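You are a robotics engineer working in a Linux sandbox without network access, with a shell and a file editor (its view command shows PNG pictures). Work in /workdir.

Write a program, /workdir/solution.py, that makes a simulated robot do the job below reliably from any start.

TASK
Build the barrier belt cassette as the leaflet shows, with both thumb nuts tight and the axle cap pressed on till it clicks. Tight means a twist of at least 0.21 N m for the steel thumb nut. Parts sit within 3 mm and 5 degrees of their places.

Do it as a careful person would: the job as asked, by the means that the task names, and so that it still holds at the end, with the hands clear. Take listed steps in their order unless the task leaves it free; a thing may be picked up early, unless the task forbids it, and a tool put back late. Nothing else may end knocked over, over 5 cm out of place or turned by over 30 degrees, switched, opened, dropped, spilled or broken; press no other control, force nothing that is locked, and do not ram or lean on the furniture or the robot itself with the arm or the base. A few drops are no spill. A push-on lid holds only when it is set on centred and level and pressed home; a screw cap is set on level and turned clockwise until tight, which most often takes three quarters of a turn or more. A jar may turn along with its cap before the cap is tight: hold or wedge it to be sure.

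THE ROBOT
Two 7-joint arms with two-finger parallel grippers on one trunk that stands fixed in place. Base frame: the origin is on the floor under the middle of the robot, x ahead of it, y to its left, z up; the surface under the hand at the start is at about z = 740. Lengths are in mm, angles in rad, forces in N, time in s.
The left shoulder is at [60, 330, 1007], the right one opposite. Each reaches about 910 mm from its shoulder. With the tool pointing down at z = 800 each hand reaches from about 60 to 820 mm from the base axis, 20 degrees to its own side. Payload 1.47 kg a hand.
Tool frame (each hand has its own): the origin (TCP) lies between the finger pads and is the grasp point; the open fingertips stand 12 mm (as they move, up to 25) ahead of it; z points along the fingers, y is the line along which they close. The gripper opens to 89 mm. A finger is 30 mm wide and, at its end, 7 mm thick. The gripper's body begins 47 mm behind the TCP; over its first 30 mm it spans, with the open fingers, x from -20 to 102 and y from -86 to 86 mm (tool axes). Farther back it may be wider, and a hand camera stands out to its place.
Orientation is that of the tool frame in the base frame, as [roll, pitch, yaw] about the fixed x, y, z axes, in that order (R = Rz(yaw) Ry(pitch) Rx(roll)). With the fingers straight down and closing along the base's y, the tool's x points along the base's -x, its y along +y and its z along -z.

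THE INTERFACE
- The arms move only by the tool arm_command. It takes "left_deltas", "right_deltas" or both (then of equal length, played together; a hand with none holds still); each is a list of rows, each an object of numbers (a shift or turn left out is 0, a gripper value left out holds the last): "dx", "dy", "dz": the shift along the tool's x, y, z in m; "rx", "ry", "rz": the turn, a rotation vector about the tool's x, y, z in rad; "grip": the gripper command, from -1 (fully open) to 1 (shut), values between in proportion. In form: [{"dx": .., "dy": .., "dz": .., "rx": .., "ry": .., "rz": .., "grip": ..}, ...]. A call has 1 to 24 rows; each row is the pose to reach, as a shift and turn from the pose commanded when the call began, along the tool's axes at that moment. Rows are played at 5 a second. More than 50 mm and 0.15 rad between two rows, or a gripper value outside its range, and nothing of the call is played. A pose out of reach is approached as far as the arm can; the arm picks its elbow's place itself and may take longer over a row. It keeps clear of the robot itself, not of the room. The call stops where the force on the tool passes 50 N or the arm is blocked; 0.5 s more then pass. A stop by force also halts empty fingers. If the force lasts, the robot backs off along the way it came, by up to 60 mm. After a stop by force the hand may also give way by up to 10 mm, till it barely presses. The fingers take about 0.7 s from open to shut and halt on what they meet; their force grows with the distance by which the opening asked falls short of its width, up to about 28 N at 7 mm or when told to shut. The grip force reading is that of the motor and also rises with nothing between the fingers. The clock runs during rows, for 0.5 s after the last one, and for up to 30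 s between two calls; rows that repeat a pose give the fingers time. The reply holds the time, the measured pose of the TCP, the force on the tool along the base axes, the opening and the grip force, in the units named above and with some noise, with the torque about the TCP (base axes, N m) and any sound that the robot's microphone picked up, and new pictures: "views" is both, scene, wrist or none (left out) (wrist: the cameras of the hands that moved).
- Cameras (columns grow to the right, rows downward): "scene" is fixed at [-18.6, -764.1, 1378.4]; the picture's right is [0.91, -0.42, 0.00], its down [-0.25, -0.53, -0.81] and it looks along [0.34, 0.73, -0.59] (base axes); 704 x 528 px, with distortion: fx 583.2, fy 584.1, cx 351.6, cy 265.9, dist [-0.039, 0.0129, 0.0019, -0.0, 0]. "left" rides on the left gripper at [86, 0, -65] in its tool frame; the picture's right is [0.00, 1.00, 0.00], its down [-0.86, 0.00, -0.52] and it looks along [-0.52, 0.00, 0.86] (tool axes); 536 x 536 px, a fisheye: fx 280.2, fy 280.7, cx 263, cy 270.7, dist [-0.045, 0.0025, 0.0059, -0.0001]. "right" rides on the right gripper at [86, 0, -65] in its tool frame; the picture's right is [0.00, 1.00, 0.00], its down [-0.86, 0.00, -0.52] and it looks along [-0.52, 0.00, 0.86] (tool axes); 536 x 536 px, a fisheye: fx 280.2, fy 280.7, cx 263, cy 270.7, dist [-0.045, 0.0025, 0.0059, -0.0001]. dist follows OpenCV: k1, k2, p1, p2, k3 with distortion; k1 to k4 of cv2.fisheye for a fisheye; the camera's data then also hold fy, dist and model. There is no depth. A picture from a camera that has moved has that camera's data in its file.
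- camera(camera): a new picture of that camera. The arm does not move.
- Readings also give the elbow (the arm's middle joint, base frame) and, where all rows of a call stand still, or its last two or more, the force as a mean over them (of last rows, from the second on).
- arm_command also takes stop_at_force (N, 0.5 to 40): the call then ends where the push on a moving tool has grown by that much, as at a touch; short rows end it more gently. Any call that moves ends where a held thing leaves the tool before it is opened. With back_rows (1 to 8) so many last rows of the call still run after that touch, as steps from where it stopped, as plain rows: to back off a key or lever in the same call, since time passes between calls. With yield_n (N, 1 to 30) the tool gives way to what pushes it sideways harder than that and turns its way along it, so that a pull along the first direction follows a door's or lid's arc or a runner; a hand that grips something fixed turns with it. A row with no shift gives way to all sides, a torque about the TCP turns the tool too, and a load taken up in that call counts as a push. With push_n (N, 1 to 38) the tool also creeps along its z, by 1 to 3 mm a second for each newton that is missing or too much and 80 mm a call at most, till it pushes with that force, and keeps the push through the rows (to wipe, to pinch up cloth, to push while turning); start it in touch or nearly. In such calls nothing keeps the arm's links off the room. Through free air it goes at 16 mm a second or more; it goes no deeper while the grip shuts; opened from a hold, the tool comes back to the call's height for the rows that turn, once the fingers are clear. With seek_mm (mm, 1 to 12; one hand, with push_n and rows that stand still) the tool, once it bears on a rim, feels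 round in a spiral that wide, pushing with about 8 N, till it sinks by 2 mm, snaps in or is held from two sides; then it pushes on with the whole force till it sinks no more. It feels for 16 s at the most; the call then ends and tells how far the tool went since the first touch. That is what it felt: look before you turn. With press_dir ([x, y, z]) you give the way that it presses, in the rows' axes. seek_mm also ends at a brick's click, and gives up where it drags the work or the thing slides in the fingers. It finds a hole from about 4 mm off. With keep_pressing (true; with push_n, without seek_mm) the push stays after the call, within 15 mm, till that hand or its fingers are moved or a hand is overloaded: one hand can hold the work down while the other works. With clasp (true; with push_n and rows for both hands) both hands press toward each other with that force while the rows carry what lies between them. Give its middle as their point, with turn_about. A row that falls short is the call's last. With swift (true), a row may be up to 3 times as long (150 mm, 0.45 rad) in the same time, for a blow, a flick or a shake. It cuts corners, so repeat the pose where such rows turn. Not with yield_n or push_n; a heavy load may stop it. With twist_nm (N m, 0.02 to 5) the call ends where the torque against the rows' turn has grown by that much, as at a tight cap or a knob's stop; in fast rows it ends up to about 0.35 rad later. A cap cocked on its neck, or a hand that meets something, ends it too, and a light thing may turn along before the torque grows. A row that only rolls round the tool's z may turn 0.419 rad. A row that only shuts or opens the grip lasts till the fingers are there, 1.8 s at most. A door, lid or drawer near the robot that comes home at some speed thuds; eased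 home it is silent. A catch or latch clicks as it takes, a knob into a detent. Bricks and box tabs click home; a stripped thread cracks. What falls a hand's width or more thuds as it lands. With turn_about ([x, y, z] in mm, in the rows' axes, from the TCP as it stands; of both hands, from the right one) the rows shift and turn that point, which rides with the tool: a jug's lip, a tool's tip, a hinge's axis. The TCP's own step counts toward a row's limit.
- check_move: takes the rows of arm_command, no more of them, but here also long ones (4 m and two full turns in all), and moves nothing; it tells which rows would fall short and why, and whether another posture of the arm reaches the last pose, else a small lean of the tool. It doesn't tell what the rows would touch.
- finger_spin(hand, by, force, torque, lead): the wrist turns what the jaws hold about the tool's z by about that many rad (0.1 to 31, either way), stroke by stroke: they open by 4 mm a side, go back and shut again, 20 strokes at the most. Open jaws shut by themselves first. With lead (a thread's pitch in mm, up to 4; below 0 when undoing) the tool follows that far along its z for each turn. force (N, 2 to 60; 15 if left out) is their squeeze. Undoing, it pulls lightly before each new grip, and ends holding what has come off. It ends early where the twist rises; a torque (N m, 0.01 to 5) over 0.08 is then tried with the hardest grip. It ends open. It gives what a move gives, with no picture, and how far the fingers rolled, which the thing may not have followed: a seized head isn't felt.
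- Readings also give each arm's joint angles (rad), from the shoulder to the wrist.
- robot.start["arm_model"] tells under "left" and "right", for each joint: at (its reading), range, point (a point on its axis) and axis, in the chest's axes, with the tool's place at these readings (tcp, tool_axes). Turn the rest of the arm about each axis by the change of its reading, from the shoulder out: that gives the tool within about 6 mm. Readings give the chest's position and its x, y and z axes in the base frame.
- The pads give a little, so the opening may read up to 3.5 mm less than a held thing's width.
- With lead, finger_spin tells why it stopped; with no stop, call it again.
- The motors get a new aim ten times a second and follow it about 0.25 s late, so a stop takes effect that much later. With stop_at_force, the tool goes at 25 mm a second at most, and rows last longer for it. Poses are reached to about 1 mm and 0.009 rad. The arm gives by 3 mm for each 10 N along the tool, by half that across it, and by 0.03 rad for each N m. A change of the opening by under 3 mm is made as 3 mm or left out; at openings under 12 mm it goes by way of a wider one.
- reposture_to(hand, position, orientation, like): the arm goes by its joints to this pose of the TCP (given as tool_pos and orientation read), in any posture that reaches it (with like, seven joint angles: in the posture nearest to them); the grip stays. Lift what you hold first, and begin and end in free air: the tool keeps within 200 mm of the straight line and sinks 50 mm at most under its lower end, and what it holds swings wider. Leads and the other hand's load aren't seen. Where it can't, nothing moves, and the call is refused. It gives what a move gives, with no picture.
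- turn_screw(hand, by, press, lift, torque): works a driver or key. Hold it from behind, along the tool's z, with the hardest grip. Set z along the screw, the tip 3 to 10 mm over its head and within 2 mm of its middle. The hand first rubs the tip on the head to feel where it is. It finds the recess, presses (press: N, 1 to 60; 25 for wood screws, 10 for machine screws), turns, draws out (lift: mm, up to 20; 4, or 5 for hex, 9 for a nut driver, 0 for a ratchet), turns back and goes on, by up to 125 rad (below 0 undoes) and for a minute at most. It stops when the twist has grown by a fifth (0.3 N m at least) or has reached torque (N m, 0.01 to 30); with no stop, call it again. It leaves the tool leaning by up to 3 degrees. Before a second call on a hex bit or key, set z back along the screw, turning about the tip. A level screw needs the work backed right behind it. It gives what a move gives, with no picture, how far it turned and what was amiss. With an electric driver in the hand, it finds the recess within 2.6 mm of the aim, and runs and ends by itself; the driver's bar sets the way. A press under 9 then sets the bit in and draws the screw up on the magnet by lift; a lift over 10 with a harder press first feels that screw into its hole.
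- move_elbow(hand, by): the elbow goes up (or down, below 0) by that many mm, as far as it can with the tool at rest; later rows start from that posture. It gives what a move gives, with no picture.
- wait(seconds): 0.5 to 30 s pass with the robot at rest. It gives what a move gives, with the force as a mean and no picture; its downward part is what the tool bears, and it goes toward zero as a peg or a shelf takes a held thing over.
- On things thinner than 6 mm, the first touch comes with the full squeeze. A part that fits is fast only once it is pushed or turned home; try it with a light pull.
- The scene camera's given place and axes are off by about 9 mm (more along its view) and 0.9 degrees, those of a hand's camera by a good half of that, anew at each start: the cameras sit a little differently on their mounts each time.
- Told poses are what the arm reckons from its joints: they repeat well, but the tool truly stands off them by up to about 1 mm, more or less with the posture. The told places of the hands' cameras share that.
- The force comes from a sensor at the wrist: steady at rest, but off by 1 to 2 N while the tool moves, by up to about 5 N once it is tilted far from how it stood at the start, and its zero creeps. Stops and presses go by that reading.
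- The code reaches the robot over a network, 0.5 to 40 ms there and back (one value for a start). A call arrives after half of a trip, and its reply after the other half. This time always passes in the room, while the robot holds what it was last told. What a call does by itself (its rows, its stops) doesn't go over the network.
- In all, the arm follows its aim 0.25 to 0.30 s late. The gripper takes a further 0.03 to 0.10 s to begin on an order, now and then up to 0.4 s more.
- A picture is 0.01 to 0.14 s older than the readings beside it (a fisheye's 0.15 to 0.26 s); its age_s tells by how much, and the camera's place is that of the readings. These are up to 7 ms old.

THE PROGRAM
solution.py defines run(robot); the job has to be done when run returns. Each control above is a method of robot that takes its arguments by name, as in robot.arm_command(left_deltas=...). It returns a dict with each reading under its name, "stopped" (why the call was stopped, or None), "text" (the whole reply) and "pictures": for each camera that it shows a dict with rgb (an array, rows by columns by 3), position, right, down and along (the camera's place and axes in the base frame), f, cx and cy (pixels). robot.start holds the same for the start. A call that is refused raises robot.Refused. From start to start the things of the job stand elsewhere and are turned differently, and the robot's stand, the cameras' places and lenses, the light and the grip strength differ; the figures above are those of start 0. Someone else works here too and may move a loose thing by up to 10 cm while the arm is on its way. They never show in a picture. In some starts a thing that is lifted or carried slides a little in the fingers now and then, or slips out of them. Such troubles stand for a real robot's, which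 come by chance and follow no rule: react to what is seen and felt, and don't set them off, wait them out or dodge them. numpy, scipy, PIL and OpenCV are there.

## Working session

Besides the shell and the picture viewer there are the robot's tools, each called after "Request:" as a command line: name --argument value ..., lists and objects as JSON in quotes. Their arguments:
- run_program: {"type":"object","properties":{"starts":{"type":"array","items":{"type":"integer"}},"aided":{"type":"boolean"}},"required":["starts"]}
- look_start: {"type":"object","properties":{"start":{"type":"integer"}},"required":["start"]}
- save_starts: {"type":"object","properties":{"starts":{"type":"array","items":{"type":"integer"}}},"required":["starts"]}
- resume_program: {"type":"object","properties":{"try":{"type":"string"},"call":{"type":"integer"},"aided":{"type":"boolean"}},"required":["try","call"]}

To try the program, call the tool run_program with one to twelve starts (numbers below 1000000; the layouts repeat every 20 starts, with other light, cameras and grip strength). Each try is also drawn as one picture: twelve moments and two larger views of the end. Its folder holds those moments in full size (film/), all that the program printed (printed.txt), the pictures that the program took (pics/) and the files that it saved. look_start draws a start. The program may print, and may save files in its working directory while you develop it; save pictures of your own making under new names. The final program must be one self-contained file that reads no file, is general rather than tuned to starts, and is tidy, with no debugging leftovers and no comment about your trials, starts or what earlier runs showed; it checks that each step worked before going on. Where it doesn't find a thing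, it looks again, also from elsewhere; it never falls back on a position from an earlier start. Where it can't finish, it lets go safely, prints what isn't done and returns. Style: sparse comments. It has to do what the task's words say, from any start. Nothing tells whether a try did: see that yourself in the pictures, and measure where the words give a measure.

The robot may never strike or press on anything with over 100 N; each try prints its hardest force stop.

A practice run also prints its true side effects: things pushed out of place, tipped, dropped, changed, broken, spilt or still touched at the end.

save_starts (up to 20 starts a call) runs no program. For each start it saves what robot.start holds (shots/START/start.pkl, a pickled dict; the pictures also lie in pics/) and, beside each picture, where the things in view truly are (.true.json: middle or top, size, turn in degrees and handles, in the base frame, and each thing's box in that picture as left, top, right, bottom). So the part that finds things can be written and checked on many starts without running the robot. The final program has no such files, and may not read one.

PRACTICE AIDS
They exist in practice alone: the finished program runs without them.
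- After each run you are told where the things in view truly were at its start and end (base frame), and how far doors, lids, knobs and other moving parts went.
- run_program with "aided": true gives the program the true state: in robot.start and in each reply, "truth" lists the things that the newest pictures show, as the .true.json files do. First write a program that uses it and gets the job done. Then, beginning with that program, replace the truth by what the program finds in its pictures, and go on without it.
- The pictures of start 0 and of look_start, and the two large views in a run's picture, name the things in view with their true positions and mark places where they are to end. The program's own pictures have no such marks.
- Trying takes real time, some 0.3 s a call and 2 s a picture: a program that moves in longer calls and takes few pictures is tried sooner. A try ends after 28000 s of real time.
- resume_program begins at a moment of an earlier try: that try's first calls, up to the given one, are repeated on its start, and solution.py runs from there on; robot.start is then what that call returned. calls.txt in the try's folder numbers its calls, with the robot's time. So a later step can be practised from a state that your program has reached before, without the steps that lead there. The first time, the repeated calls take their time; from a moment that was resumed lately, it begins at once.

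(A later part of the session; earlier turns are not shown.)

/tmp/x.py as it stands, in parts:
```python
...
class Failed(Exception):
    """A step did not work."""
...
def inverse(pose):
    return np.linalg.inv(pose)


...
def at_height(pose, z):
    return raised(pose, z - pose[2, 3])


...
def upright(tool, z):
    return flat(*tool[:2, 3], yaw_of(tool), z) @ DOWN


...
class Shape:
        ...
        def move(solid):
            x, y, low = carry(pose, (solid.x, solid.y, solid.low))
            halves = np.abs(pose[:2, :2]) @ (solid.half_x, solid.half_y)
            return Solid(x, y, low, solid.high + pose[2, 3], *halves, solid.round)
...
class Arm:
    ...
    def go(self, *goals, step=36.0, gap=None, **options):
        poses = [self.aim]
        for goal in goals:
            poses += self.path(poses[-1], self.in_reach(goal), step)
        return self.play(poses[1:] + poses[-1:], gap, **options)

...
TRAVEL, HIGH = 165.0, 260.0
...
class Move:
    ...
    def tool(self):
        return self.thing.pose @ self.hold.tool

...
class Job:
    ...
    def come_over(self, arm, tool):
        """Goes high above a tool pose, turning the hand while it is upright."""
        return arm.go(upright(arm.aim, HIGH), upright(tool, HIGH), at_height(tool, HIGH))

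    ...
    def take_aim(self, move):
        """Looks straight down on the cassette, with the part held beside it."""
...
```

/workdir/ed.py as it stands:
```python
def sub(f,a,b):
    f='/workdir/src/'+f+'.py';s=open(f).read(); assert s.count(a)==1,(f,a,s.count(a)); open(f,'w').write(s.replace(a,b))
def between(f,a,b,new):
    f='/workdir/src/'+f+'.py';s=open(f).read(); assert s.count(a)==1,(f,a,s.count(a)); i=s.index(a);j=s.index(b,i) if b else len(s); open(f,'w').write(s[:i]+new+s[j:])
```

```bash
cd /workdir && cat src/d_bench.py; cat src/a_core.py
```

```text
# The parts and their places

Hold = namedtuple('Hold', 'tool width')


def grasp(width, tip, turn=0, tilt=0, roll=0, off=0):
    """The tool's pose on a part, with the fingertips at a height over the part's foot. Angles in degrees."""
    lean = spin(x=deg(roll)) @ spin(y=deg(tilt))
    return Hold(flat(0, 0, deg(turn), tip) @ DOWN @ lean @ shift(-off, 0, -tip_reach(width)), width)


Kind = namedtuple('Kind', 'turns foot merit holds')
ROUND = 24
KINDS = {
    'pad': Kind(2, 0, 0.6, [grasp(20, 5), grasp(12, 5, 90)]),
    'bush': Kind(ROUND, 0, 1.35, [grasp(23.8, 2)]),
    'drum': Kind(ROUND, 0, 0.8, [grasp(54, 2)]),
    'roller': Kind(ROUND, 12, 0.9, [grasp(16.6, 64)]),
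    'spool': Kind(ROUND, 0, 0.6, [grasp(55.5, 35)]),
    'pillar': Kind(ROUND, 12, 0.9, [grasp(15.6, 64)]),
    'panel': Kind(2, 12, 0.5, [grasp(4, 71)]),
    'lid': Kind(4, 0, 0.8, [grasp(31.4, 7.5, turn) for turn in (0, 30, 60)]),
    'nut': Kind(ROUND, 0, 1.2, [grasp(29, 3)]),
    'cap': Kind(ROUND, 0, 0.8, [grasp(22, 2)]),
}

Step = namedtuple('Step', 'kind seat entry hold', defaults=[None])
STEPS = [
    # The hand only fits between the rods if it takes a pad across its corners.
    Step('pad', shift(25, 0, PLATE), POCKET_TOP, grasp(23.3, 9.5, 32, 11, 2.4, -1)),
    Step('pad', shift(-25, 0, PLATE), POCKET_TOP, grasp(23.3, 10, 147, 9.45, -2.4, -0.3)),
    Step('bush', shift(z=PLATE), AXLE_TOP),
    Step('drum', shift(z=26), AXLE_TOP),
    *(Step('roller', shift(*at, PLATE), PIN_TOP) for at in PINS),
    Step('spool', shift(z=39.5), AXLE_TOP),
    Step('bush', shift(z=89.5), AXLE_TOP),
    *(Step('pillar', shift(*at, PLATE), STUD_TOP if at in STUDS else ROD_TOP) for at in CORNERS),
    *(Step('panel', raised(slot, PLATE), SLOT_TOP) for slot in SLOTS),
    Step('lid', shift(z=105.5), AXLE_TOP - 1),
    *(Step('nut', shift(*at, 111.5), STUD_TOP) for at in STUDS),
    Step('cap', shift(z=125.5), AXLE_TOP),
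]


@dataclass(eq=False)
class Thing:
    kind: str
    pose: np.ndarray
    merit: float = 0.0

    @property
    def shape(self):
        return SHAPES[self.kind]

    @property
    def cloud(self):
        return carry(self.pose, WHOLE_SHAPES[self.kind].cloud)

    @property
    def ready(self):
        """Whether it stands as the parts do at the start."""
        levels = (0, PLATE) if self.kind in ('roller', 'pillar') else (KINDS[self.kind].foot,)
        return self.pose[2, 2] > 0.999 and any(abs(self.pose[2, 3] - level) < 1 for level in levels)


def sight(view, kind, around, reach, others=(), count=6):
    """The parts of a kind that a view seems to show, the surest first; a merit over 1 is a find."""
    shape, (turns, _, merit, _) = SHAPES[kind], KINDS[kind]
    yaws = [0] if turns == ROUND else np.arange(0, TURN / turns, deg(15 if kind == 'pad' else 5))
    things = []
    for pose, score in candidates(view, shape, around, reach, yaws, count=count):
        pose, support = refine(view, shape, pose, others, (3, 3, 0.1 if turns < ROUND else 1e-4, 0.3), (2.5, 1.5))
        score *= support * colour_match(view, shape, pose, others) / merit
        things.append(Thing(kind, at_height(pose, around[2, 3]), score))
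    return sorted(things, key=lambda thing: -thing.merit)


def overlap(a, b):
    """Whether two sightings claim the same room."""
    return any(ranges(one.cloud, other.pose[:2, 3]).min() < 14 for one, other in ((a, b), (b, a)))


CELLS = np.stack(np.meshgrid(np.arange(100.0, 900, 10), np.arange(-800.0, 700, 10), indexing='ij'), -1)


def carve(views):
    """Points on whatever stands on or beside the table, which is all room through which no view saw the table,
    and which cells of the table are clear."""
    grid = np.pad(CELLS, ((0, 0), (0, 0), (0, 1)))[:, :, None] + np.outer(np.arange(0, 260, 20), (0, 0, 1))
    free, teal = np.zeros(grid.shape[:3], bool), np.zeros(grid.shape[:2], bool)
    for view in views:
        ground = np.maximum(view.colours['table'], view.colours['brown']) > 0.5
        ground, pixels = ndimage.binary_opening(ground, iterations=2).astype(np.float32), view.project(grid)
        free |= sample(ground, pixels) > 0.5
        teal |= sample(ground * view.colours['table'], pixels[:, :, 0]) > 0.5
    patches = ndimage.label(ndimage.binary_opening(teal, iterations=3))[0]
    top = cv2.convexHull(cv2.findNonZero(np.uint8(patches == np.bincount(patches[patches > 0]).argmax())))
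    clear = free[:, :, 0] & (cv2.fillConvexPoly(np.zeros(teal.shape, np.uint8), top, 1) > 0)
    before_table = (np.cumsum(clear, axis=0) == 0) & clear.any(0)
    solid = (np.cumsum(free, axis=2) == 0) & ~before_table[..., None]
    return grid[solid & ~ndimage.binary_erosion(solid, border_value=1)], clear


def stands_under(things):
    """The peg board and the panel stand, as (shape, pose), from the parts on them."""
    stands = []
    for kinds, board, holder in ((('roller', 'pillar'), block(80, 55, PLATE), post(3.5, 32)),
                                 (('panel',), block(75, 48, PLATE), block(43, 7, STAND_TOP))):
        poses = [thing.pose for thing in things if thing.kind in kinds]
        if len(poses) > 1:
            places = np.array([pose[:2, 3] for pose in poses])
            x, y = np.linalg.svd(places - places.mean(0))[2][0]
            stands.append((Shape([board], []), flat(*places.mean(0), np.arctan2(y, x))))
            stands += [(Shape([holder], []), at_height(pose, 0)) for pose in poses]
    return stands


class Bench:
    """What is known about the table: the loose parts, the cassette so far, and the rest."""

    def __init__(self):
        self.things, self.stands, self.clutter, self.table = [], [], np.zeros((0, 3)), None
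        self.base, self.built, self.todo = None, SHAPES['base'], list(STEPS)

    def register(self, views):
        """Takes in the parts that views show."""
        seen = []
        for view, kind in product(views, KINDS):
            middle = shift(*view.eye[:2, 3] - 50 * view.hand[:2, 0], KINDS[kind].foot)
            seen += [thing for thing in sight(view, kind, middle, 230) if thing.merit > 0.8]
        for thing in sorted(seen, key=lambda thing: -thing.merit):
            if self.lacks(thing.kind) and apart(thing.pose, self.base) > 65 and not any(
                    overlap(thing, other) for other in self.things):
                self.things.append(thing)
        self.stands = stands_under(self.things)

    def stock(self, kind):
        return [thing for thing in self.things if thing.kind == kind]

    def at_hand(self, kind):
        return [thing for thing in self.stock(kind) if thing.ready]

    def lacks(self, kind):
        return len(self.stock(kind)) < sum(step.kind == kind for step in self.todo)

    def forget(self, *things):
        self.things = [other for other in self.things if other not in things]

    def map_clutter(self, views):
        points, clear = carve(views)
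        known = cKDTree(np.vstack([carry(self.base, self.built.cloud)] + [thing.cloud for thing in self.things])[:, :2])
        self.clutter = points[known.query(points[:, :2])[0] > 24]
        self.table = clear | (known.query(CELLS)[0] <= 24)

    def known(self, but=None):
        """All that is known by its shape, as (shape, pose)."""
        loose = [(thing.shape, thing.pose) for thing in self.things if thing is not but]
        return loose + [(self.built, self.base)] + self.stands

    def obstacles(self, but):
        return np.vstack([carry(pose, shape.cloud) for shape, pose in self.known(but)] + [self.clutter])

    def free_spots(self, thing):
        """Places on the table with their room to spare round a part; room toward an edge counts half."""
        spots = CELLS[::2, ::2].reshape(-1, 2)
        to_edge = 10 * ndimage.distance_transform_edt(np.pad(self.table, 1))[1:-1:2, 1:-1:2].ravel()
        radius = np.hypot(*thing.shape.cloud[:, :2].T).max()
        room = np.minimum((to_edge - radius) / 2, cKDTree(self.obstacles(thing)[:, :2]).query(spots)[0] - radius)
        return spots[room > 15], room[room > 15]

    def free_slots(self, thing):
        """The poses that a panel can take in the stand."""
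        slots = [raised(pose, PLATE) for shape, pose in self.stands if shape.height == STAND_TOP]
        taken = [other.pose for other in self.things if other is not thing]
        slots = [slot for slot in slots if all(apart(slot, pose) > 20 for pose in taken)]
        return [slot @ spin(z=turn) for slot in slots for turn in (0, np.pi)]

    def around(self, thing):
        """The things near one, as (shape, pose)."""
        return [(shape, pose) for shape, pose in self.known(thing) if shape.rims and apart(pose, thing.pose) < 220]

    def room(self, tool, gaps, others):
        """A rating of the room that the hand has at a pose."""
        points = np.vstack([np.zeros((0, 3))] + [carry(pose, shape.cloud) for shape, pose in others])
        return (2 * min(12, *(clearance(tool, gap, points) for gap in gaps))
                + min(20, clearance(tool, max(gaps), self.clutter)))

    def follow(self, thing, view):
        """Corrects a part's pose from a view. Returns whether it is still about where it was."""
        others, turns = self.around(thing), KINDS[thing.kind].turns
        near = sight(view, thing.kind, thing.pose, 24, others, 2)[0].pose
        turn = (yaw_of(near) - yaw_of(thing.pose) + np.pi / turns) % (TURN / turns) - np.pi / turns
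        starts = thing.pose, shift(*near[:3, 3]) @ spin(z=yaw_of(thing.pose) + turn * (turns < ROUND))
        spread = 3, 3, 0.05 if turns < ROUND else 1e-4, 0.3
        fits = [refine(view, thing.shape, start, others, spread) for start in starts]
        pose, support = max(fits, key=lambda found: found[1])
        colour = colour_match(view, thing.shape, pose, others)
        log('  follow', pose, support, colour)  #DEV
        if support < 0.45 or colour < 0.3:
            return False
        thing.pose = at_height(pose, thing.pose[2, 3])
        return True

    def follow_base(self, view, others=()):
        """Corrects the base's pose from a view. Returns whether it was seen."""
        pose, support = refine(view, self.built, self.base, others, (3, 3, 0.03, 0.6))
        if support < 0.5:
            log('  base?', pose, support)  #DEV
            yaws = yaw_of(self.base) + deg(np.arange(-44, 45, 4))
            pose = candidates(view, self.built, self.base, 120, yaws, count=1)[0][0]
            pose, support = refine(view, self.built, pose, others, (3, 3, 0.05, 0.6))
        if support < 0.5:
            return False
        bare = Shape(self.built.solids, SHAPES['base'].rims, SHAPES['base'].flanks)
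        self.base = refine(view, bare, pose, others, (1, 1, 0.01, 0.3), (1.5, 1.5))[0]
        log('  base', pose, support, self.base)  #DEV
        return True

    def follow_seat(self, view, seat, others):
        """Corrects the base's pose from close by, so that it is right at one seat whatever the camera's tilt."""
        def place(values):
            return self.base @ seat @ nudge(values) @ inverse(seat)
        values, support = fit([Sighting(view, self.built, place, others)], (1.5, 1.5, 1, 0.006, 0.006, 0.01))
        log('  seat', values * (1, 1, 1, 57, 57, 57), support)  #DEV
        if support[0] > 0.5:
            self.base = place(values * (1, 1, 1, 0, 0, 1))

    def follow_held(self, view, kind, held):
        """A part's pose in the fingers, from a view. It can slide and turn between them, but not leave their middle."""
        pivot = shift(z=tip_reach(view.gap) - 5)

        def moved(values):
            return pivot @ nudge(values) @ inverse(pivot) @ held

        cassette = [(self.built, self.base)]
        sightings = [Sighting(view, HELD_SHAPES[kind], lambda values: view.hand @ moved(values), cassette)]
        twist = {'pad': 0.01, 'lid': 0.03}.get(kind, 0.003)
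        sink = {'panel': 2, 'pillar': 0.7, 'roller': 0.7, 'spool': 0.7}.get(kind, 0.1)
        values, support = fit(sightings, (1.2, 0.5, sink, 0.003, 0.005, twist), (5, 4, 2.5, 1.5, 1.5))
        log('  held', values * (1, 1, 1, 57, 57, 57), support)  #DEV
        if support[0] < 0.75 and kind != 'cap':
            slides = np.arange(0, min(30, SHAPES[kind].height / 2), 4)
            twists = np.linspace(-0.3, 0.3, 7) if kind in ('pad', 'lid') else [0]
            if KINDS[kind].turns == ROUND:
                shifts, spread = [0], (1, 0.5, 15, 0.003, 0.005, twist)
            else:
                shifts = -4, 0, 4
                spread = (3, 0.5, 3, 0.05, 0.1, 0.15) if kind == 'pad' else (3, 0.5, 15, 0.003, 0.02, 5 * twist)
            slid, share = max((fit(sightings, spread, start=(x, 0, z, 0, 0, turn))
                               for x, z, turn in product(shifts, slides, twists)), key=lambda found: found[1][0])
            log('  slid', slid * (1, 1, 1, 57, 57, 57), share)  #DEV
            values = slid if share[0] > support[0] + 0.15 else values
        if kind != 'pad':
            return moved(values * (1, 1, 1, 0, 1, kind == 'lid'))
        # Between the rods the hand has no room to make up for a pad's tilt, and little for its turn.
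        if np.linalg.norm(values[3:]) > 0.1:
            raise Failed('it has turned in the fingers')
        change = inverse(held) @ moved(values)
        return held @ flat(*change[:2, 3], yaw_of(change), change[2, 3])

    def seated(self, step, view):
        shape = SHAPES[step.kind]
        seat, others = self.base @ step.seat, [(self.built, self.base)]
        pose, support = refine(view, shape, seat, others, (0.6, 0.6, 0.03, 2))
        colour = colour_match(view, Shape([], [], spots=shape.spots[:1]), pose, others)
        log('  seated', inverse(seat) @ pose, support, colour)  #DEV
        return support > 0.4 and colour > (0.88 if step.kind == 'pad' else 0.4) and abs(pose[2, 3] - seat[2, 3]) < 4

    def tick_off(self, step):
        self.built += SHAPES[step.kind].moved(step.seat)
        self.todo = [other for other in self.todo if other is not step]
"""Builds the barrier belt cassette in the order of its leaflet.

Lengths are in mm and heights count from the table top. Poses are 4 x 4 matrices.
"""
from collections import namedtuple
from dataclasses import dataclass, field
from functools import cached_property
from itertools import product

import cv2
import numpy as np
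from scipy import ndimage
from scipy.spatial import cKDTree
from scipy.spatial.transform import Rotation

TABLE_Z = 740.0
FULL_GAP = 88.8
TURN = 2 * np.pi
deg = np.radians


class Failed(Exception):
    """A step did not work."""


# Poses

def shift(x=0.0, y=0.0, z=0.0):
    pose = np.eye(4)
    pose[:3, 3] = x, y, z
    return pose


def spin(x=0.0, y=0.0, z=0.0):
    pose = np.eye(4)
    pose[:3, :3] = cv2.Rodrigues(np.array([x, y, z], float))[0]
    return pose


def nudge(six):
    return shift(*six[:3]) @ spin(*six[3:6])


def six_of(pose):
    return np.r_[pose[:3, 3], Rotation.from_matrix(pose[:3, :3]).as_rotvec()]


def inverse(pose):
    return np.linalg.inv(pose)


def carry(pose, points):
    return np.asarray(points, float) @ pose[:3, :3].T + pose[:3, 3]


def flat(x, y, yaw=0.0, z=0.0):
    return shift(x, y, z) @ spin(z=yaw)


def yaw_of(pose):
    return np.arctan2(-pose[0, 1], pose[1, 1])


def apart(a, b):
    return float(np.hypot(*(a[:2, 3] - b[:2, 3])))


def ranges(points, spot):
    """How far points are from a spot, seen from above."""
    return np.hypot(points[..., 0] - spot[0], points[..., 1] - spot[1])


def raised(pose, by):
    return shift(z=by) @ pose


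def at_height(pose, z):
    return raised(pose, z - pose[2, 3])


DOWN = spin(y=np.pi)


def upright(tool, z):
    return flat(*tool[:2, 3], yaw_of(tool), z) @ DOWN


def righting(up):
    """The least turn that makes a direction point up."""
    axis = np.cross(up, (0, 0, 1))
    axis = axis / np.linalg.norm(axis) if axis.any() else np.array([0, 1, 0])
    return spin(*axis * np.arccos(np.clip(up[2], -1, 1)))


def camera_over(x, y, yaw, height):
    """The upright tool pose that puts the hand camera above a point."""
    return flat(x, y, yaw, height - 65) @ DOWN @ shift(x=-86)


def tip_reach(gap):
    """How far the fingertips stand ahead of the TCP."""
    return np.sqrt(55 ** 2 - (gap / 2 - 9) ** 2) - 30
```

```bash
cd /workdir && cat src/c_arm.py; sed -n 100,245p src/b_shapes.py
```

```text
# Arms

UPPER_ARM, FOREARM, WRIST_OFFSET, HAND = 297.7, 351.2, 76.0, 247.0
SHOULDER_Z, SHORTEST, LONGEST = 267.0, 134.0, 640.0
ELBOW_IN = np.array([-1.2, 0, 1, 0, 0.7, 0, 0])


class Arm:
    def __init__(self, robot, side, readings):
        self.robot, self.side, self.readings = robot, side, readings
        self.sign = 1 if side == 'left' else -1
        self.shoulder = np.array([60.0, 330.0 * self.sign])
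        self.mount, self.gain, self.aside, self.wall = np.eye(4), None, 380.0, 450.0
        self.resync()

    def read(self, name):
        return np.array(self.readings[f'{self.side}_{name}'], float)

    @property
    def pose(self):
        pose = shift(*self.read('tool_pos') - (0, 0, TABLE_Z))
        pose[:3, :3] = Rotation.from_euler('xyz', self.read('orientation')).as_matrix()
        return pose

    @property
    def time(self):
        return self.readings['time_s']

    @property
    def gap(self):
        return float(self.read('finger_gap'))

    @property
    def force(self):
        """The force on the tool along its own axes."""
        return self.read('contact_force') @ self.pose[:3, :3]

    @property
    def torque(self):
        return self.read('torque') @ self.pose[:3, :3]

    def call(self, name, **arguments):
        try:
            reply = getattr(self.robot, name)(**arguments)
        except self.robot.Refused as refusal:
            raise Failed(f'the robot refused {name}') from refusal
        self.readings.update(reply)
        return reply

    def resync(self):
        self.aim, self.samples = self.pose, 1

    def look(self):
        self.play([self.aim])
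        picture = self.call('camera', camera=self.side)['pictures'][self.side]
        return View(picture, self)

    def reach(self, pose):
        """How far out from the shoulder the wrist stands."""
        return float(np.hypot(*(carry(pose, (0, 0, -HAND))[:2] - self.shoulder)))

    def span(self, pose):
        """How far the arm has to stretch."""
        x, y, z = carry(inverse(pose), (*self.shoulder, SHOULDER_Z))
        return np.hypot(np.hypot(x, y) - WRIST_OFFSET, z + HAND)

    def in_reach(self, pose):
        """The pose, with the tool leaning outward if the arm is too short for it."""
        axis = np.array([np.sin(self.bearing(pose)), -np.cos(self.bearing(pose)), 0]) @ pose[:3, :3]
        leaning = (pose @ spin(*axis * lean) for lean in deg(np.arange(45)))
        return next((tried for tried in leaning if self.span(tried) < LONGEST), pose)

    def bearing(self, pose):
        x, y = pose[:2, 3] - self.shoulder
        return np.arctan2(y, x)

    def roll(self, pose):
        """The wrist's turn, counted from its dead zone where the camera faces the shoulder."""
        return (yaw_of(pose) - self.bearing(pose)) % TURN

    def posture(self, pose):
        """Joint angles for an upright tool at a pose, with the elbow straight over the line to it."""
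        out, up = self.reach(pose) - WRIST_OFFSET, carry(pose, (0, 0, -HAND))[2] - SHOULDER_Z
        span = np.clip(np.hypot(out, up), 100, UPPER_ARM + FOREARM - 1)
        lift, bend = (np.arccos((UPPER_ARM ** 2 + a ** 2 - b ** 2) / (2 * UPPER_ARM * a))
                      for a, b in ((span, FOREARM), (FOREARM, span)))
        lean, fold = np.arctan2(out, up) - lift - 0.177, np.pi - bend + 0.399
        turn, wrist = -self.sign * self.bearing(pose), self.sign * (self.roll(pose) - np.pi)
        return [turn, lean, 0, fold, 0, np.pi - lean - fold, wrist]

    def elbow_room(self, pose):
        """How far the elbow keeps from a wall at the table's side. It swings out wide if the arm folds tight."""
        turn, lean, *_ = self.posture(at_height(pose, 210))
        out = 250 if self.span(pose) < SHORTEST else -UPPER_ARM * np.sin(lean) * np.sin(turn) * (lean < 0)
        return self.wall - 75 - abs(self.shoulder[1]) - out

    def can_reach(self, pose):
        return self.span(pose) < LONGEST - 10 and (self.span(pose) > SHORTEST or self.elbow_room(pose) > 0)

    def strain(self, pose):
        """How awkward a place is: too far, too near, close to the other arm, or with the elbow out at a wall."""
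        reach, to_other = self.reach(pose), np.hypot(*(pose[:2, 3] - self.shoulder * (1, -1)))
        return (0.3 * max(0, reach - 620, 240 - reach) + max(0, 185 - reach) + max(0, 300 - to_other)
                + max(0, -self.elbow_room(pose)))

    def awkwardness(self, tool):
        """The strain of a tool pose, with the wrist's turn and the tool's lean counted in."""
        margin, lean = np.degrees(np.pi - abs(self.roll(tool) - np.pi)), np.hypot(*tool[:2, 2])
        outward = tool[:2, 2] @ (np.cos(self.bearing(tool)), np.sin(self.bearing(tool)))
        twist = 0.2 * max(0, (100 if self.reach(tool) < 260 or lean > 0.3 else 60) - margin) + 2 * max(0, 12 - margin)
        return self.strain(tool) + twist + 60 * max(0, outward - 0.35) + 10 * max(0, self.span(tool) + 10 - LONGEST)

    def rolled(self, pose, roll):
        """The pose, turned about the upright to a roll."""
        return shift(*pose[:3, 3]) @ spin(z=roll - self.roll(pose)) @ shift(*-pose[:3, 3]) @ pose

    def play(self, poses, gap=None, **options):
        """Plays poses as rows. Returns whether the arm got to the last one."""
        for first in range(0, len(poses), 24):
            part, rows = poses[first:first + 24], []
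            for pose in part:
                six = six_of(inverse(self.aim) @ pose) / (1000, 1000, 1000, 1, 1, 1)
                rows.append(dict(zip(('dx', 'dy', 'dz', 'rx', 'ry', 'rz'), map(float, six))))
                if gap is not None:
                    rows[-1]['grip'] = float(np.clip(1 - 2 * gap / FULL_GAP, -1, 1))
            reply = self.call('arm_command', **{f'{self.side}_deltas': rows}, **options)
            miss = six_of(inverse(part[-1]) @ self.pose)
            if reply['stopped'] or 'now the measured one' in reply['text']:
                self.resync()
            else:
                self.aim = part[-1]
                if np.linalg.norm(self.read('contact_force')) < 3:
                    self.samples = min(self.samples + 1, 6)
                    self.aim = self.aim @ nudge(miss / self.samples)
            if reply['stopped'] or np.linalg.norm(miss[:3]) > 6 or np.linalg.norm(miss[3:]) > 0.06:
                return False
        return True

    def path(self, start, goal, step=36.0):
        """A line that bows away from the shoulder and whose turn keeps out of the wrist's dead zone."""
        turn = self.roll(goal) + self.bearing(goal) - self.roll(start) - self.bearing(start)
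        direct = (turn + np.pi) % TURN - np.pi
        turn = direct if abs(direct) < 0.2 else turn
        rest = six_of(inverse(spin(z=turn) @ start) @ goal)[3:]
        way = goal[:3, 3] - start[:3, 3]
        radii = [np.hypot(*(pose[:2, 3] - self.shoulder)) for pose in (start, goal)]
        length = max(np.linalg.norm(way), max(radii) * abs(self.bearing(goal) - self.bearing(start)))
        count = int(np.ceil(max(1, length / step, (abs(turn) + np.linalg.norm(rest)) / 0.13)))
        poses = []
        for share in np.arange(1, count + 1) / count:
            poses.append(spin(z=turn * share) @ start @ spin(*rest * share))
            poses[-1][:3, 3] = start[:3, 3] + way * share
            out = poses[-1][:2, 3] - self.shoulder
            poses[-1][:2, 3] += out * max(0, min(450, np.interp(share, (0, 1), radii)) / np.hypot(*out) - 1)
        return poses

    def go(self, *goals, step=36.0, gap=None, **options):
        poses = [self.aim]
        for goal in goals:
            poses += self.path(poses[-1], self.in_reach(goal), step)
        return self.play(poses[1:] + poses[-1:], gap, **options)

    def set_gap(self, gap):
        self.play([self.aim] * 2, gap)

    def rise(self, height):
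        if self.aim[2, 3] < height - 5:
            self.go(at_height(self.aim, height))

    def swing(self, goal):
        """Goes by the joints into the plain elbow-up posture, with the elbow tucked in near a wall."""
        goal = self.in_reach(goal)
        joints = self.posture(goal) + ELBOW_IN * np.clip((40 - self.elbow_room(goal)) / 130, 0, 0.7)
        try:
            self.call('reposture_to', hand=self.side, position=(goal[:3, 3] + (0, 0, TABLE_Z)).tolist(),
                      orientation=Rotation.from_matrix(goal[:3, :3]).as_euler('xyz').tolist(), like=joints.tolist())
        except Failed:
            return self.go(goal)
        self.resync()
        return np.linalg.norm(self.pose[:3, 3] - goal[:3, 3]) < 5

    def park(self):
        return self.swing(flat(390, self.aside * self.sign, np.pi, 400) @ DOWN)


def blocked(points, eye, solids, margin=-0.15):
    """Which points the solids hide from the eye."""
    rays = eye - points
    rays = np.where(np.abs(rays) < 1e-6, 1e-6, rays)
    hidden = np.zeros(len(points), bool)
    for solid in solids:
        low = np.array([solid.x - solid.half_x, solid.y - solid.half_y, solid.low]) - margin
        high = np.array([solid.x + solid.half_x, solid.y + solid.half_y, solid.high]) + margin
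        a, b = (low - points) / rays, (high - points) / rays
        enter, leave = np.minimum(a, b).max(1).clip(0), np.maximum(a, b).min(1).clip(None, 1)
        if solid.round:
            offset, level = points[:, :2] - (solid.x, solid.y), rays[:, :2]
            nearest = np.clip(-(offset * level).sum(1) / (level ** 2).sum(1), enter, np.maximum(enter, leave))
            leave[np.linalg.norm(offset + nearest[:, None] * level, axis=1) > solid.half_x + margin] = -1
        hidden |= leave > enter
    return hidden


def gripper(gap):
    """The hand as boxes in the tool frame; the last two are the camera and its stalk."""
    tip, half = tip_reach(gap), gap / 2
    boxes = [block(24, 50.5, -47, -62, x=4), block(26, 50.5, -62, -80, x=3), block(29, 50.5, -80, -100, x=2),
             block(38, 50, -100, -260), block(12, 14, -82, -120, x=-42)]
    for side in (-1, 1):
        boxes += [block(15, 3.5, tip, tip - 42, y=side * (half + 3.5)),
                  block(8, 3, tip - 7, tip - 42, y=side * (half + 10)),
                  block(14, 8, tip - 42, tip - 54, y=side * (half + 11)),
                  block(7, 10, tip - 46, tip - 60, y=side * (half + 24)),
                  block(7, 19, tip - 60, tip - 96, y=side * (min(half, 34) + 33))]
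    return boxes + [block(17, 14, -60, -100, x=88), block(22, 6, -85, -125, x=52)]


def hand_corners(gap):
    return np.array([corner for x, y, low, high, half_x, half_y, _ in gripper(gap)
                     for corner in product((x - half_x, x + half_x), (y - half_y, y + half_y), (low, high))])


def depth_in(solids, points):
    """How deep each point lies in the solids; below zero, how far it is from them."""
    depth = np.full(len(points), -50.0)
    for x, y, low, high, half_x, half_y, is_round in solids:
        out = np.abs(points - (x, y, (low + high) / 2))
        if is_round:
            out[:, :2] = np.hypot(out[:, 0], out[:, 1])[:, None] * (1, 0)
        out -= half_x, half_y, (high - low) / 2
        depth = np.maximum(depth, -np.linalg.norm(out.clip(0), axis=1) - out.max(1).clip(None, 0))
    return depth


def clearance(tool, gap, points):
    """How far the hand at a pose stays from points; below zero if it meets them."""
    local = carry(inverse(tool), points)
    return -depth_in(gripper(gap), local[np.hypot(local[:, 0] - 20, local[:, 1]) < 130]).max(initial=-50)


def disc(radius, bore, height, colour):
    shape = Shape([post(radius, height)], [ring(radius, height, 12 + 4 * int(radius / 4))],
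                  spots=[(colour, ring(0.6 * radius + 0.3 * bore, height, 8))],
                  ground=[('table', ring(radius + 9, height, 12))])
    return shape + Shape([], [ring(bore, height, 12)], spots=[('dark', ring(1, height, 3))]) if bore else shape


def tube(radius, height, colour):
    return Shape([post(radius, height)], [ring(radius, height), ring(4.45, height, 12)], [post(radius, height)],
                 [(colour, ring(0.5 * radius + 2.3, height, 8)), ('dark', ring(2, height, 4))])


def slab(half_x, half_y, height, counts, foot, spots, ground, style=Shape):
    """A box that stands sunk up to the height of its foot."""
    corners = [(a * half_x, b * half_y) for a in (-1, 1) for b in (-1, 1)]
    rims = [frame(half_x, half_y, height, *counts), frame(half_x, half_y, foot, counts[0], 0 if foot else counts[1])]
    rims += [line((*at, foot), (*at, height), int(height / 15) + 2) for at in corners]
    return style([block(half_x, half_y, height)], rims, spots=spots, ground=ground)


def barrel(radius, high, low=0.0, bore=0.0, ends=None):
    rims = [ring(radius, z, 12 + 4 * int(radius / 4)) for z in (low, high)]
    rims += [ring(bore, z, 10) for z in (ends or (low, high)) if bore]
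    return Shape([post(radius, high, low)], rims, [post(radius, high, low)])


def brick(half_x, half_y, height, counts):
    shape = slab(half_x, half_y, height, counts, 0, [], [], Outlined)
    shape.rims += [line((x, y, 0), (x, y, height), 3) for x in (-half_x, half_x) for y in (-half_y, half_y)]
    return shape


PLATE = 12.0
CORNERS = [(49, 49), (-49, -49), (49, -49), (-49, 49)]
STUDS = CORNERS[2:]
PINS = [(11, -51), (-11, -51)]
SLOTS = [flat(-52.3, 0, np.pi / 2), flat(0, 52.3), flat(52.3, 0, np.pi / 2)]
AXLE_TOP, ROD_TOP, STUD_TOP, PIN_TOP, SLOT_TOP, POCKET_TOP = 138.0, 114.0, 126.0, 96.0, 24.0, 15.0
STAND_TOP = 26.0


def base_shape():
    rods = [(0, 0, AXLE_TOP)] + [(x, y, STUD_TOP if (x, y) in STUDS else ROD_TOP) for x, y in CORNERS]
    shape = Shape([block(59, 59, PLATE - 1)], [frame(59, 59, PLATE - 1, 16, 16)],
                  spots=[('grey', frame(38, 38, PLATE, 3, 3))], ground=[('table', frame(70, 70, 0, 3, 3))])
    for x, y, top in rods + [(x, y, PIN_TOP) for x, y in PINS]:
        shape += Shape([post(4, top - 2, PLATE, x, y)], [ring(2.9 if top == STUD_TOP else 2.2, top, 8, x, y)],
                       [post(3.9, top - 14, PLATE, x, y)])
    for slot in SLOTS:
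        shape += Shape([block(40, 4.2, SLOT_TOP)], [frame(37.3, 2.45, SLOT_TOP, 8, 1)]).moved(slot)
        shape.spots.append(('dark', move_edges(slot, line((-37, 0, SLOT_TOP), (37, 0, SLOT_TOP), 6))))
    return shape + Shape([], [frame(7.6, 11.6, POCKET_TOP - 0.5, 2, 4, x) for x in (-25, 25)])


SHAPES = {
    'base': base_shape(),
    'pad': slab(5.7, 9.8, 13.5, (5, 9), 0, [('brown', frame(4, 8, 13, 1, 3)), ('brown', frame(3, 7, 4, 1, 3))],
                [('table', ring(22, 7, 12))], Outlined),
    'bush': disc(11.9, 4.4, 14, 'grey'),
    'drum': disc(26.7, 4.7, 13.5, 'yellow'),
    'spool': disc(26.9, 4.3, 50.3, 'red') + Shape([], [ring(11.4, 50.3), ring(9, 50.3)],
                                                  spots=[('red', ring(22, 2, 8))]),
    'nut': disc(14.5, 4.1, 16.6, 'grey'),
    'cap': disc(10.8, 0, 15, 'red') + Shape([post(8.3, 17)], [ring(10.8, 0, 20)], spots=[('red', ring(7, 2, 8))]),
    'roller': tube(8.3, 88, 'yellow'),
    'pillar': tube(7.7, 93.5, 'grey'),
    'panel': slab(36.7, 1.9, 92, (12, 5), 12, [('dark', line((-41, 0, z), (41, 0, z), 9)) for z in (91, 55, 20)],
                  [('brown', frame(30, 14, 0, 4, 0))]),
    'lid': Shape([block(60, 60, 6), post(15.7, 20)],
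                 [frame(60, 60, 6, 12, 12), ring(15.7, 20), ring(4.85, 20, 12)]
                 + [ring(4.9, 6, 8, x, y) for x, y in CORNERS],
                 spots=[('blue', frame(45, 45, 6, 3, 3))], ground=[('table', frame(70, 70, 0, 3, 3))]),
}
FEET = {'panel': frame(36.7, 1.9, 0, 0, 7), 'roller': ring(8.3, 0, 24), 'pillar': ring(7.7, 0, 24)}
HELD_SHAPES = {**SHAPES, **{kind: SHAPES[kind] + Shape([], [foot]) for kind, foot in FEET.items()}}

# The parts as they look from any side; the first solid is the one to grip.
WHOLE_SHAPES = {
    'pad': brick(5.7, 9.8, 13.5, (4, 6)),
    'bush': barrel(11.9, 14, bore=4.4),
    'drum': barrel(26.8, 13.5, bore=4.7),
    'spool': barrel(27.3, 50.3, bore=11.4),
    'nut': barrel(14.5, 16.6, 6, 4.1, (0, 16.6)) + Shape([post(8, 6)], [ring(8, 0, 10)], [post(8, 6)]),
    'cap': barrel(10.6, 14.5, bore=4.2, ends=(0,)) + Shape([post(8.3, 17, 14.5)], [ring(8.3, 17, 12)]),
    'roller': barrel(8.3, 88, bore=4.45),
    'pillar': barrel(7.7, 93.5, bore=4.45),
    'panel': brick(36.7, 1.9, 92, (9, 0)),
    'lid': Shape(SHAPES['lid'].solids[::-1], SHAPES['lid'].rims),
}
```

```bash
cd /workdir && cp -r src src_038 && python3 - <<'E'
from ed import sub
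sub('e_job', '''    def come_over(self, arm, tool):
        """Goes high above a tool pose, turning the hand while it is upright."""
        return arm.go(upright(arm.aim, HIGH), upright(tool, HIGH), at_height(tool, HIGH))
''', '''    def come_over(self, arm, tool, height=HIGH):
        """Goes above a tool pose, turning the hand while it is upright."""
        return arm.go(upright(arm.aim, height), upright(tool, height), at_height(tool, height))
''')
sub('e_job', '''        if not (self.come_over(arm, pose @ inverse(move.held)) and move.holding):
            raise Failed('it did not get to a free place')
''', '''        height = TRAVEL + move.hold.tool[2, 3] if move.step and move.thing.kind == 'pad' else HIGH
        if not (self.come_over(arm, pose @ inverse(move.held), height) and move.holding):
            raise Failed('it did not get to a free place')
''')
sub('e_job', '''            try:
                self.take_aim(move)
                return self.tap_in''', '''            self.take_aim(move)
            try:
                return self.tap_in''')
E
python3 final.py; cat build.py; cat sumry.py; cat tr; cat lg
```

```text
1924 lines; over 120: 0 max 120 False
import sys,base64,zlib,pickle,glob
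# build.py UNTIL DROPS [run:done ...]   DROPS: 0 or count@first-last
src=''.join(open(f'src/{n}.py').read() for n in ('a_core','b_shapes','b_vision','c_arm','d_bench','d_search','e_job'))
states={}
for a in sys.argv[3:]:
    run,done=a.split(':');raw=open(f'runs/{run}/state{int(done):02d}.pkl','rb').read();s=pickle.loads(raw)
    t=[l.split()[3] for l in open(f'runs/{run}/trace.txt') if l.startswith(f"{s['calls']} ")] or [l.split()[3] for l in open(f'runs/{run}/trace.txt') if l.startswith(f"{s['calls']-1} ")]
    print(run,'resume at call',s['calls'],t);states[float(t[0][1:])]=base64.b64encode(zlib.compress(raw)).decode()
open('solution.py','w').write(src+open('src/dev.py').read()+f'\nUNTIL={sys.argv[1]}\nDROPS={sys.argv[2]!r}\nSTATES={states!r}\n')
compile(open('solution.py').read(),'s','exec')
import sys,glob,re
for d in sorted(glob.glob('runs/'+sys.argv[1]),key=lambda d:int(d.split('start')[1])):
    L=open(d+'/log.txt').read().split('\n');steps={};cur=None
    for l in L:
        m=re.match(r'\[(\d+)\] (\d+) (\w+) (None|\[.*?\]) ',l)
        if m:
            cur=steps.setdefault(int(m[2]),dict(kind=m[3],a=int(m[1]),ev=''));cur['ev']+='r' if m[4]=='None' else 'F'
        m=re.match(r'\[(\d+)\]',l)
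        if m and cur: cur['b']=int(m[1])
        if cur:
            for k,c in (('DROP','D'),('TROUBLE','!'),('  found','.'),('  pushed','p')):
                if k in l: cur['ev']+=c
    print(d[5:],'STUCK '+[l for l in L if l][-1][-60:] if 'Traceback' in ''.join(L) else 'ok')
    for n,s in steps.items():
        if s['ev']!='F': print('   ',n,s['kind'],s['a'],s['b'],re.sub(r'\.{5,}',lambda m:'.x%d '%len(m[0]),s['ev'])[:110])
#!/bin/bash
# tr RUNGLOB [from] : the eventful lines
for d in runs/$1; do echo "== $d"; grep "TROUBLE\|trouble\|found\|rescue\|back off\|set down\|pushed\|DROP\|    > [a-z]\|Stuck\|Error\|touched\|slid.*XX" $d/log.txt | grep -v "finger_spin\|heard: snap" | awk -F'[][]' -v a=${2:-0} '$2>=a || $2==""' | sed 's/hand out of reach, approached as far as the arm can/OOR/' | cut -c1-${3:-165}; tail -1 $d/log.txt | cut -c1-100; done
#!/bin/bash
# lg RUN width
for d in runs/$1; do echo "== $d"; sed "s/head pan.*//" $d/log.txt | grep -v '^ \|^Traceback\|^$\|> [a-z_]* *$\|> [a-z_]* *{' | awk '{k=$0; sub(/^\[[0-9]*\]/,"",k); if (k!=p) print; p=k}' | cut -c1-${2:-170}; done
```

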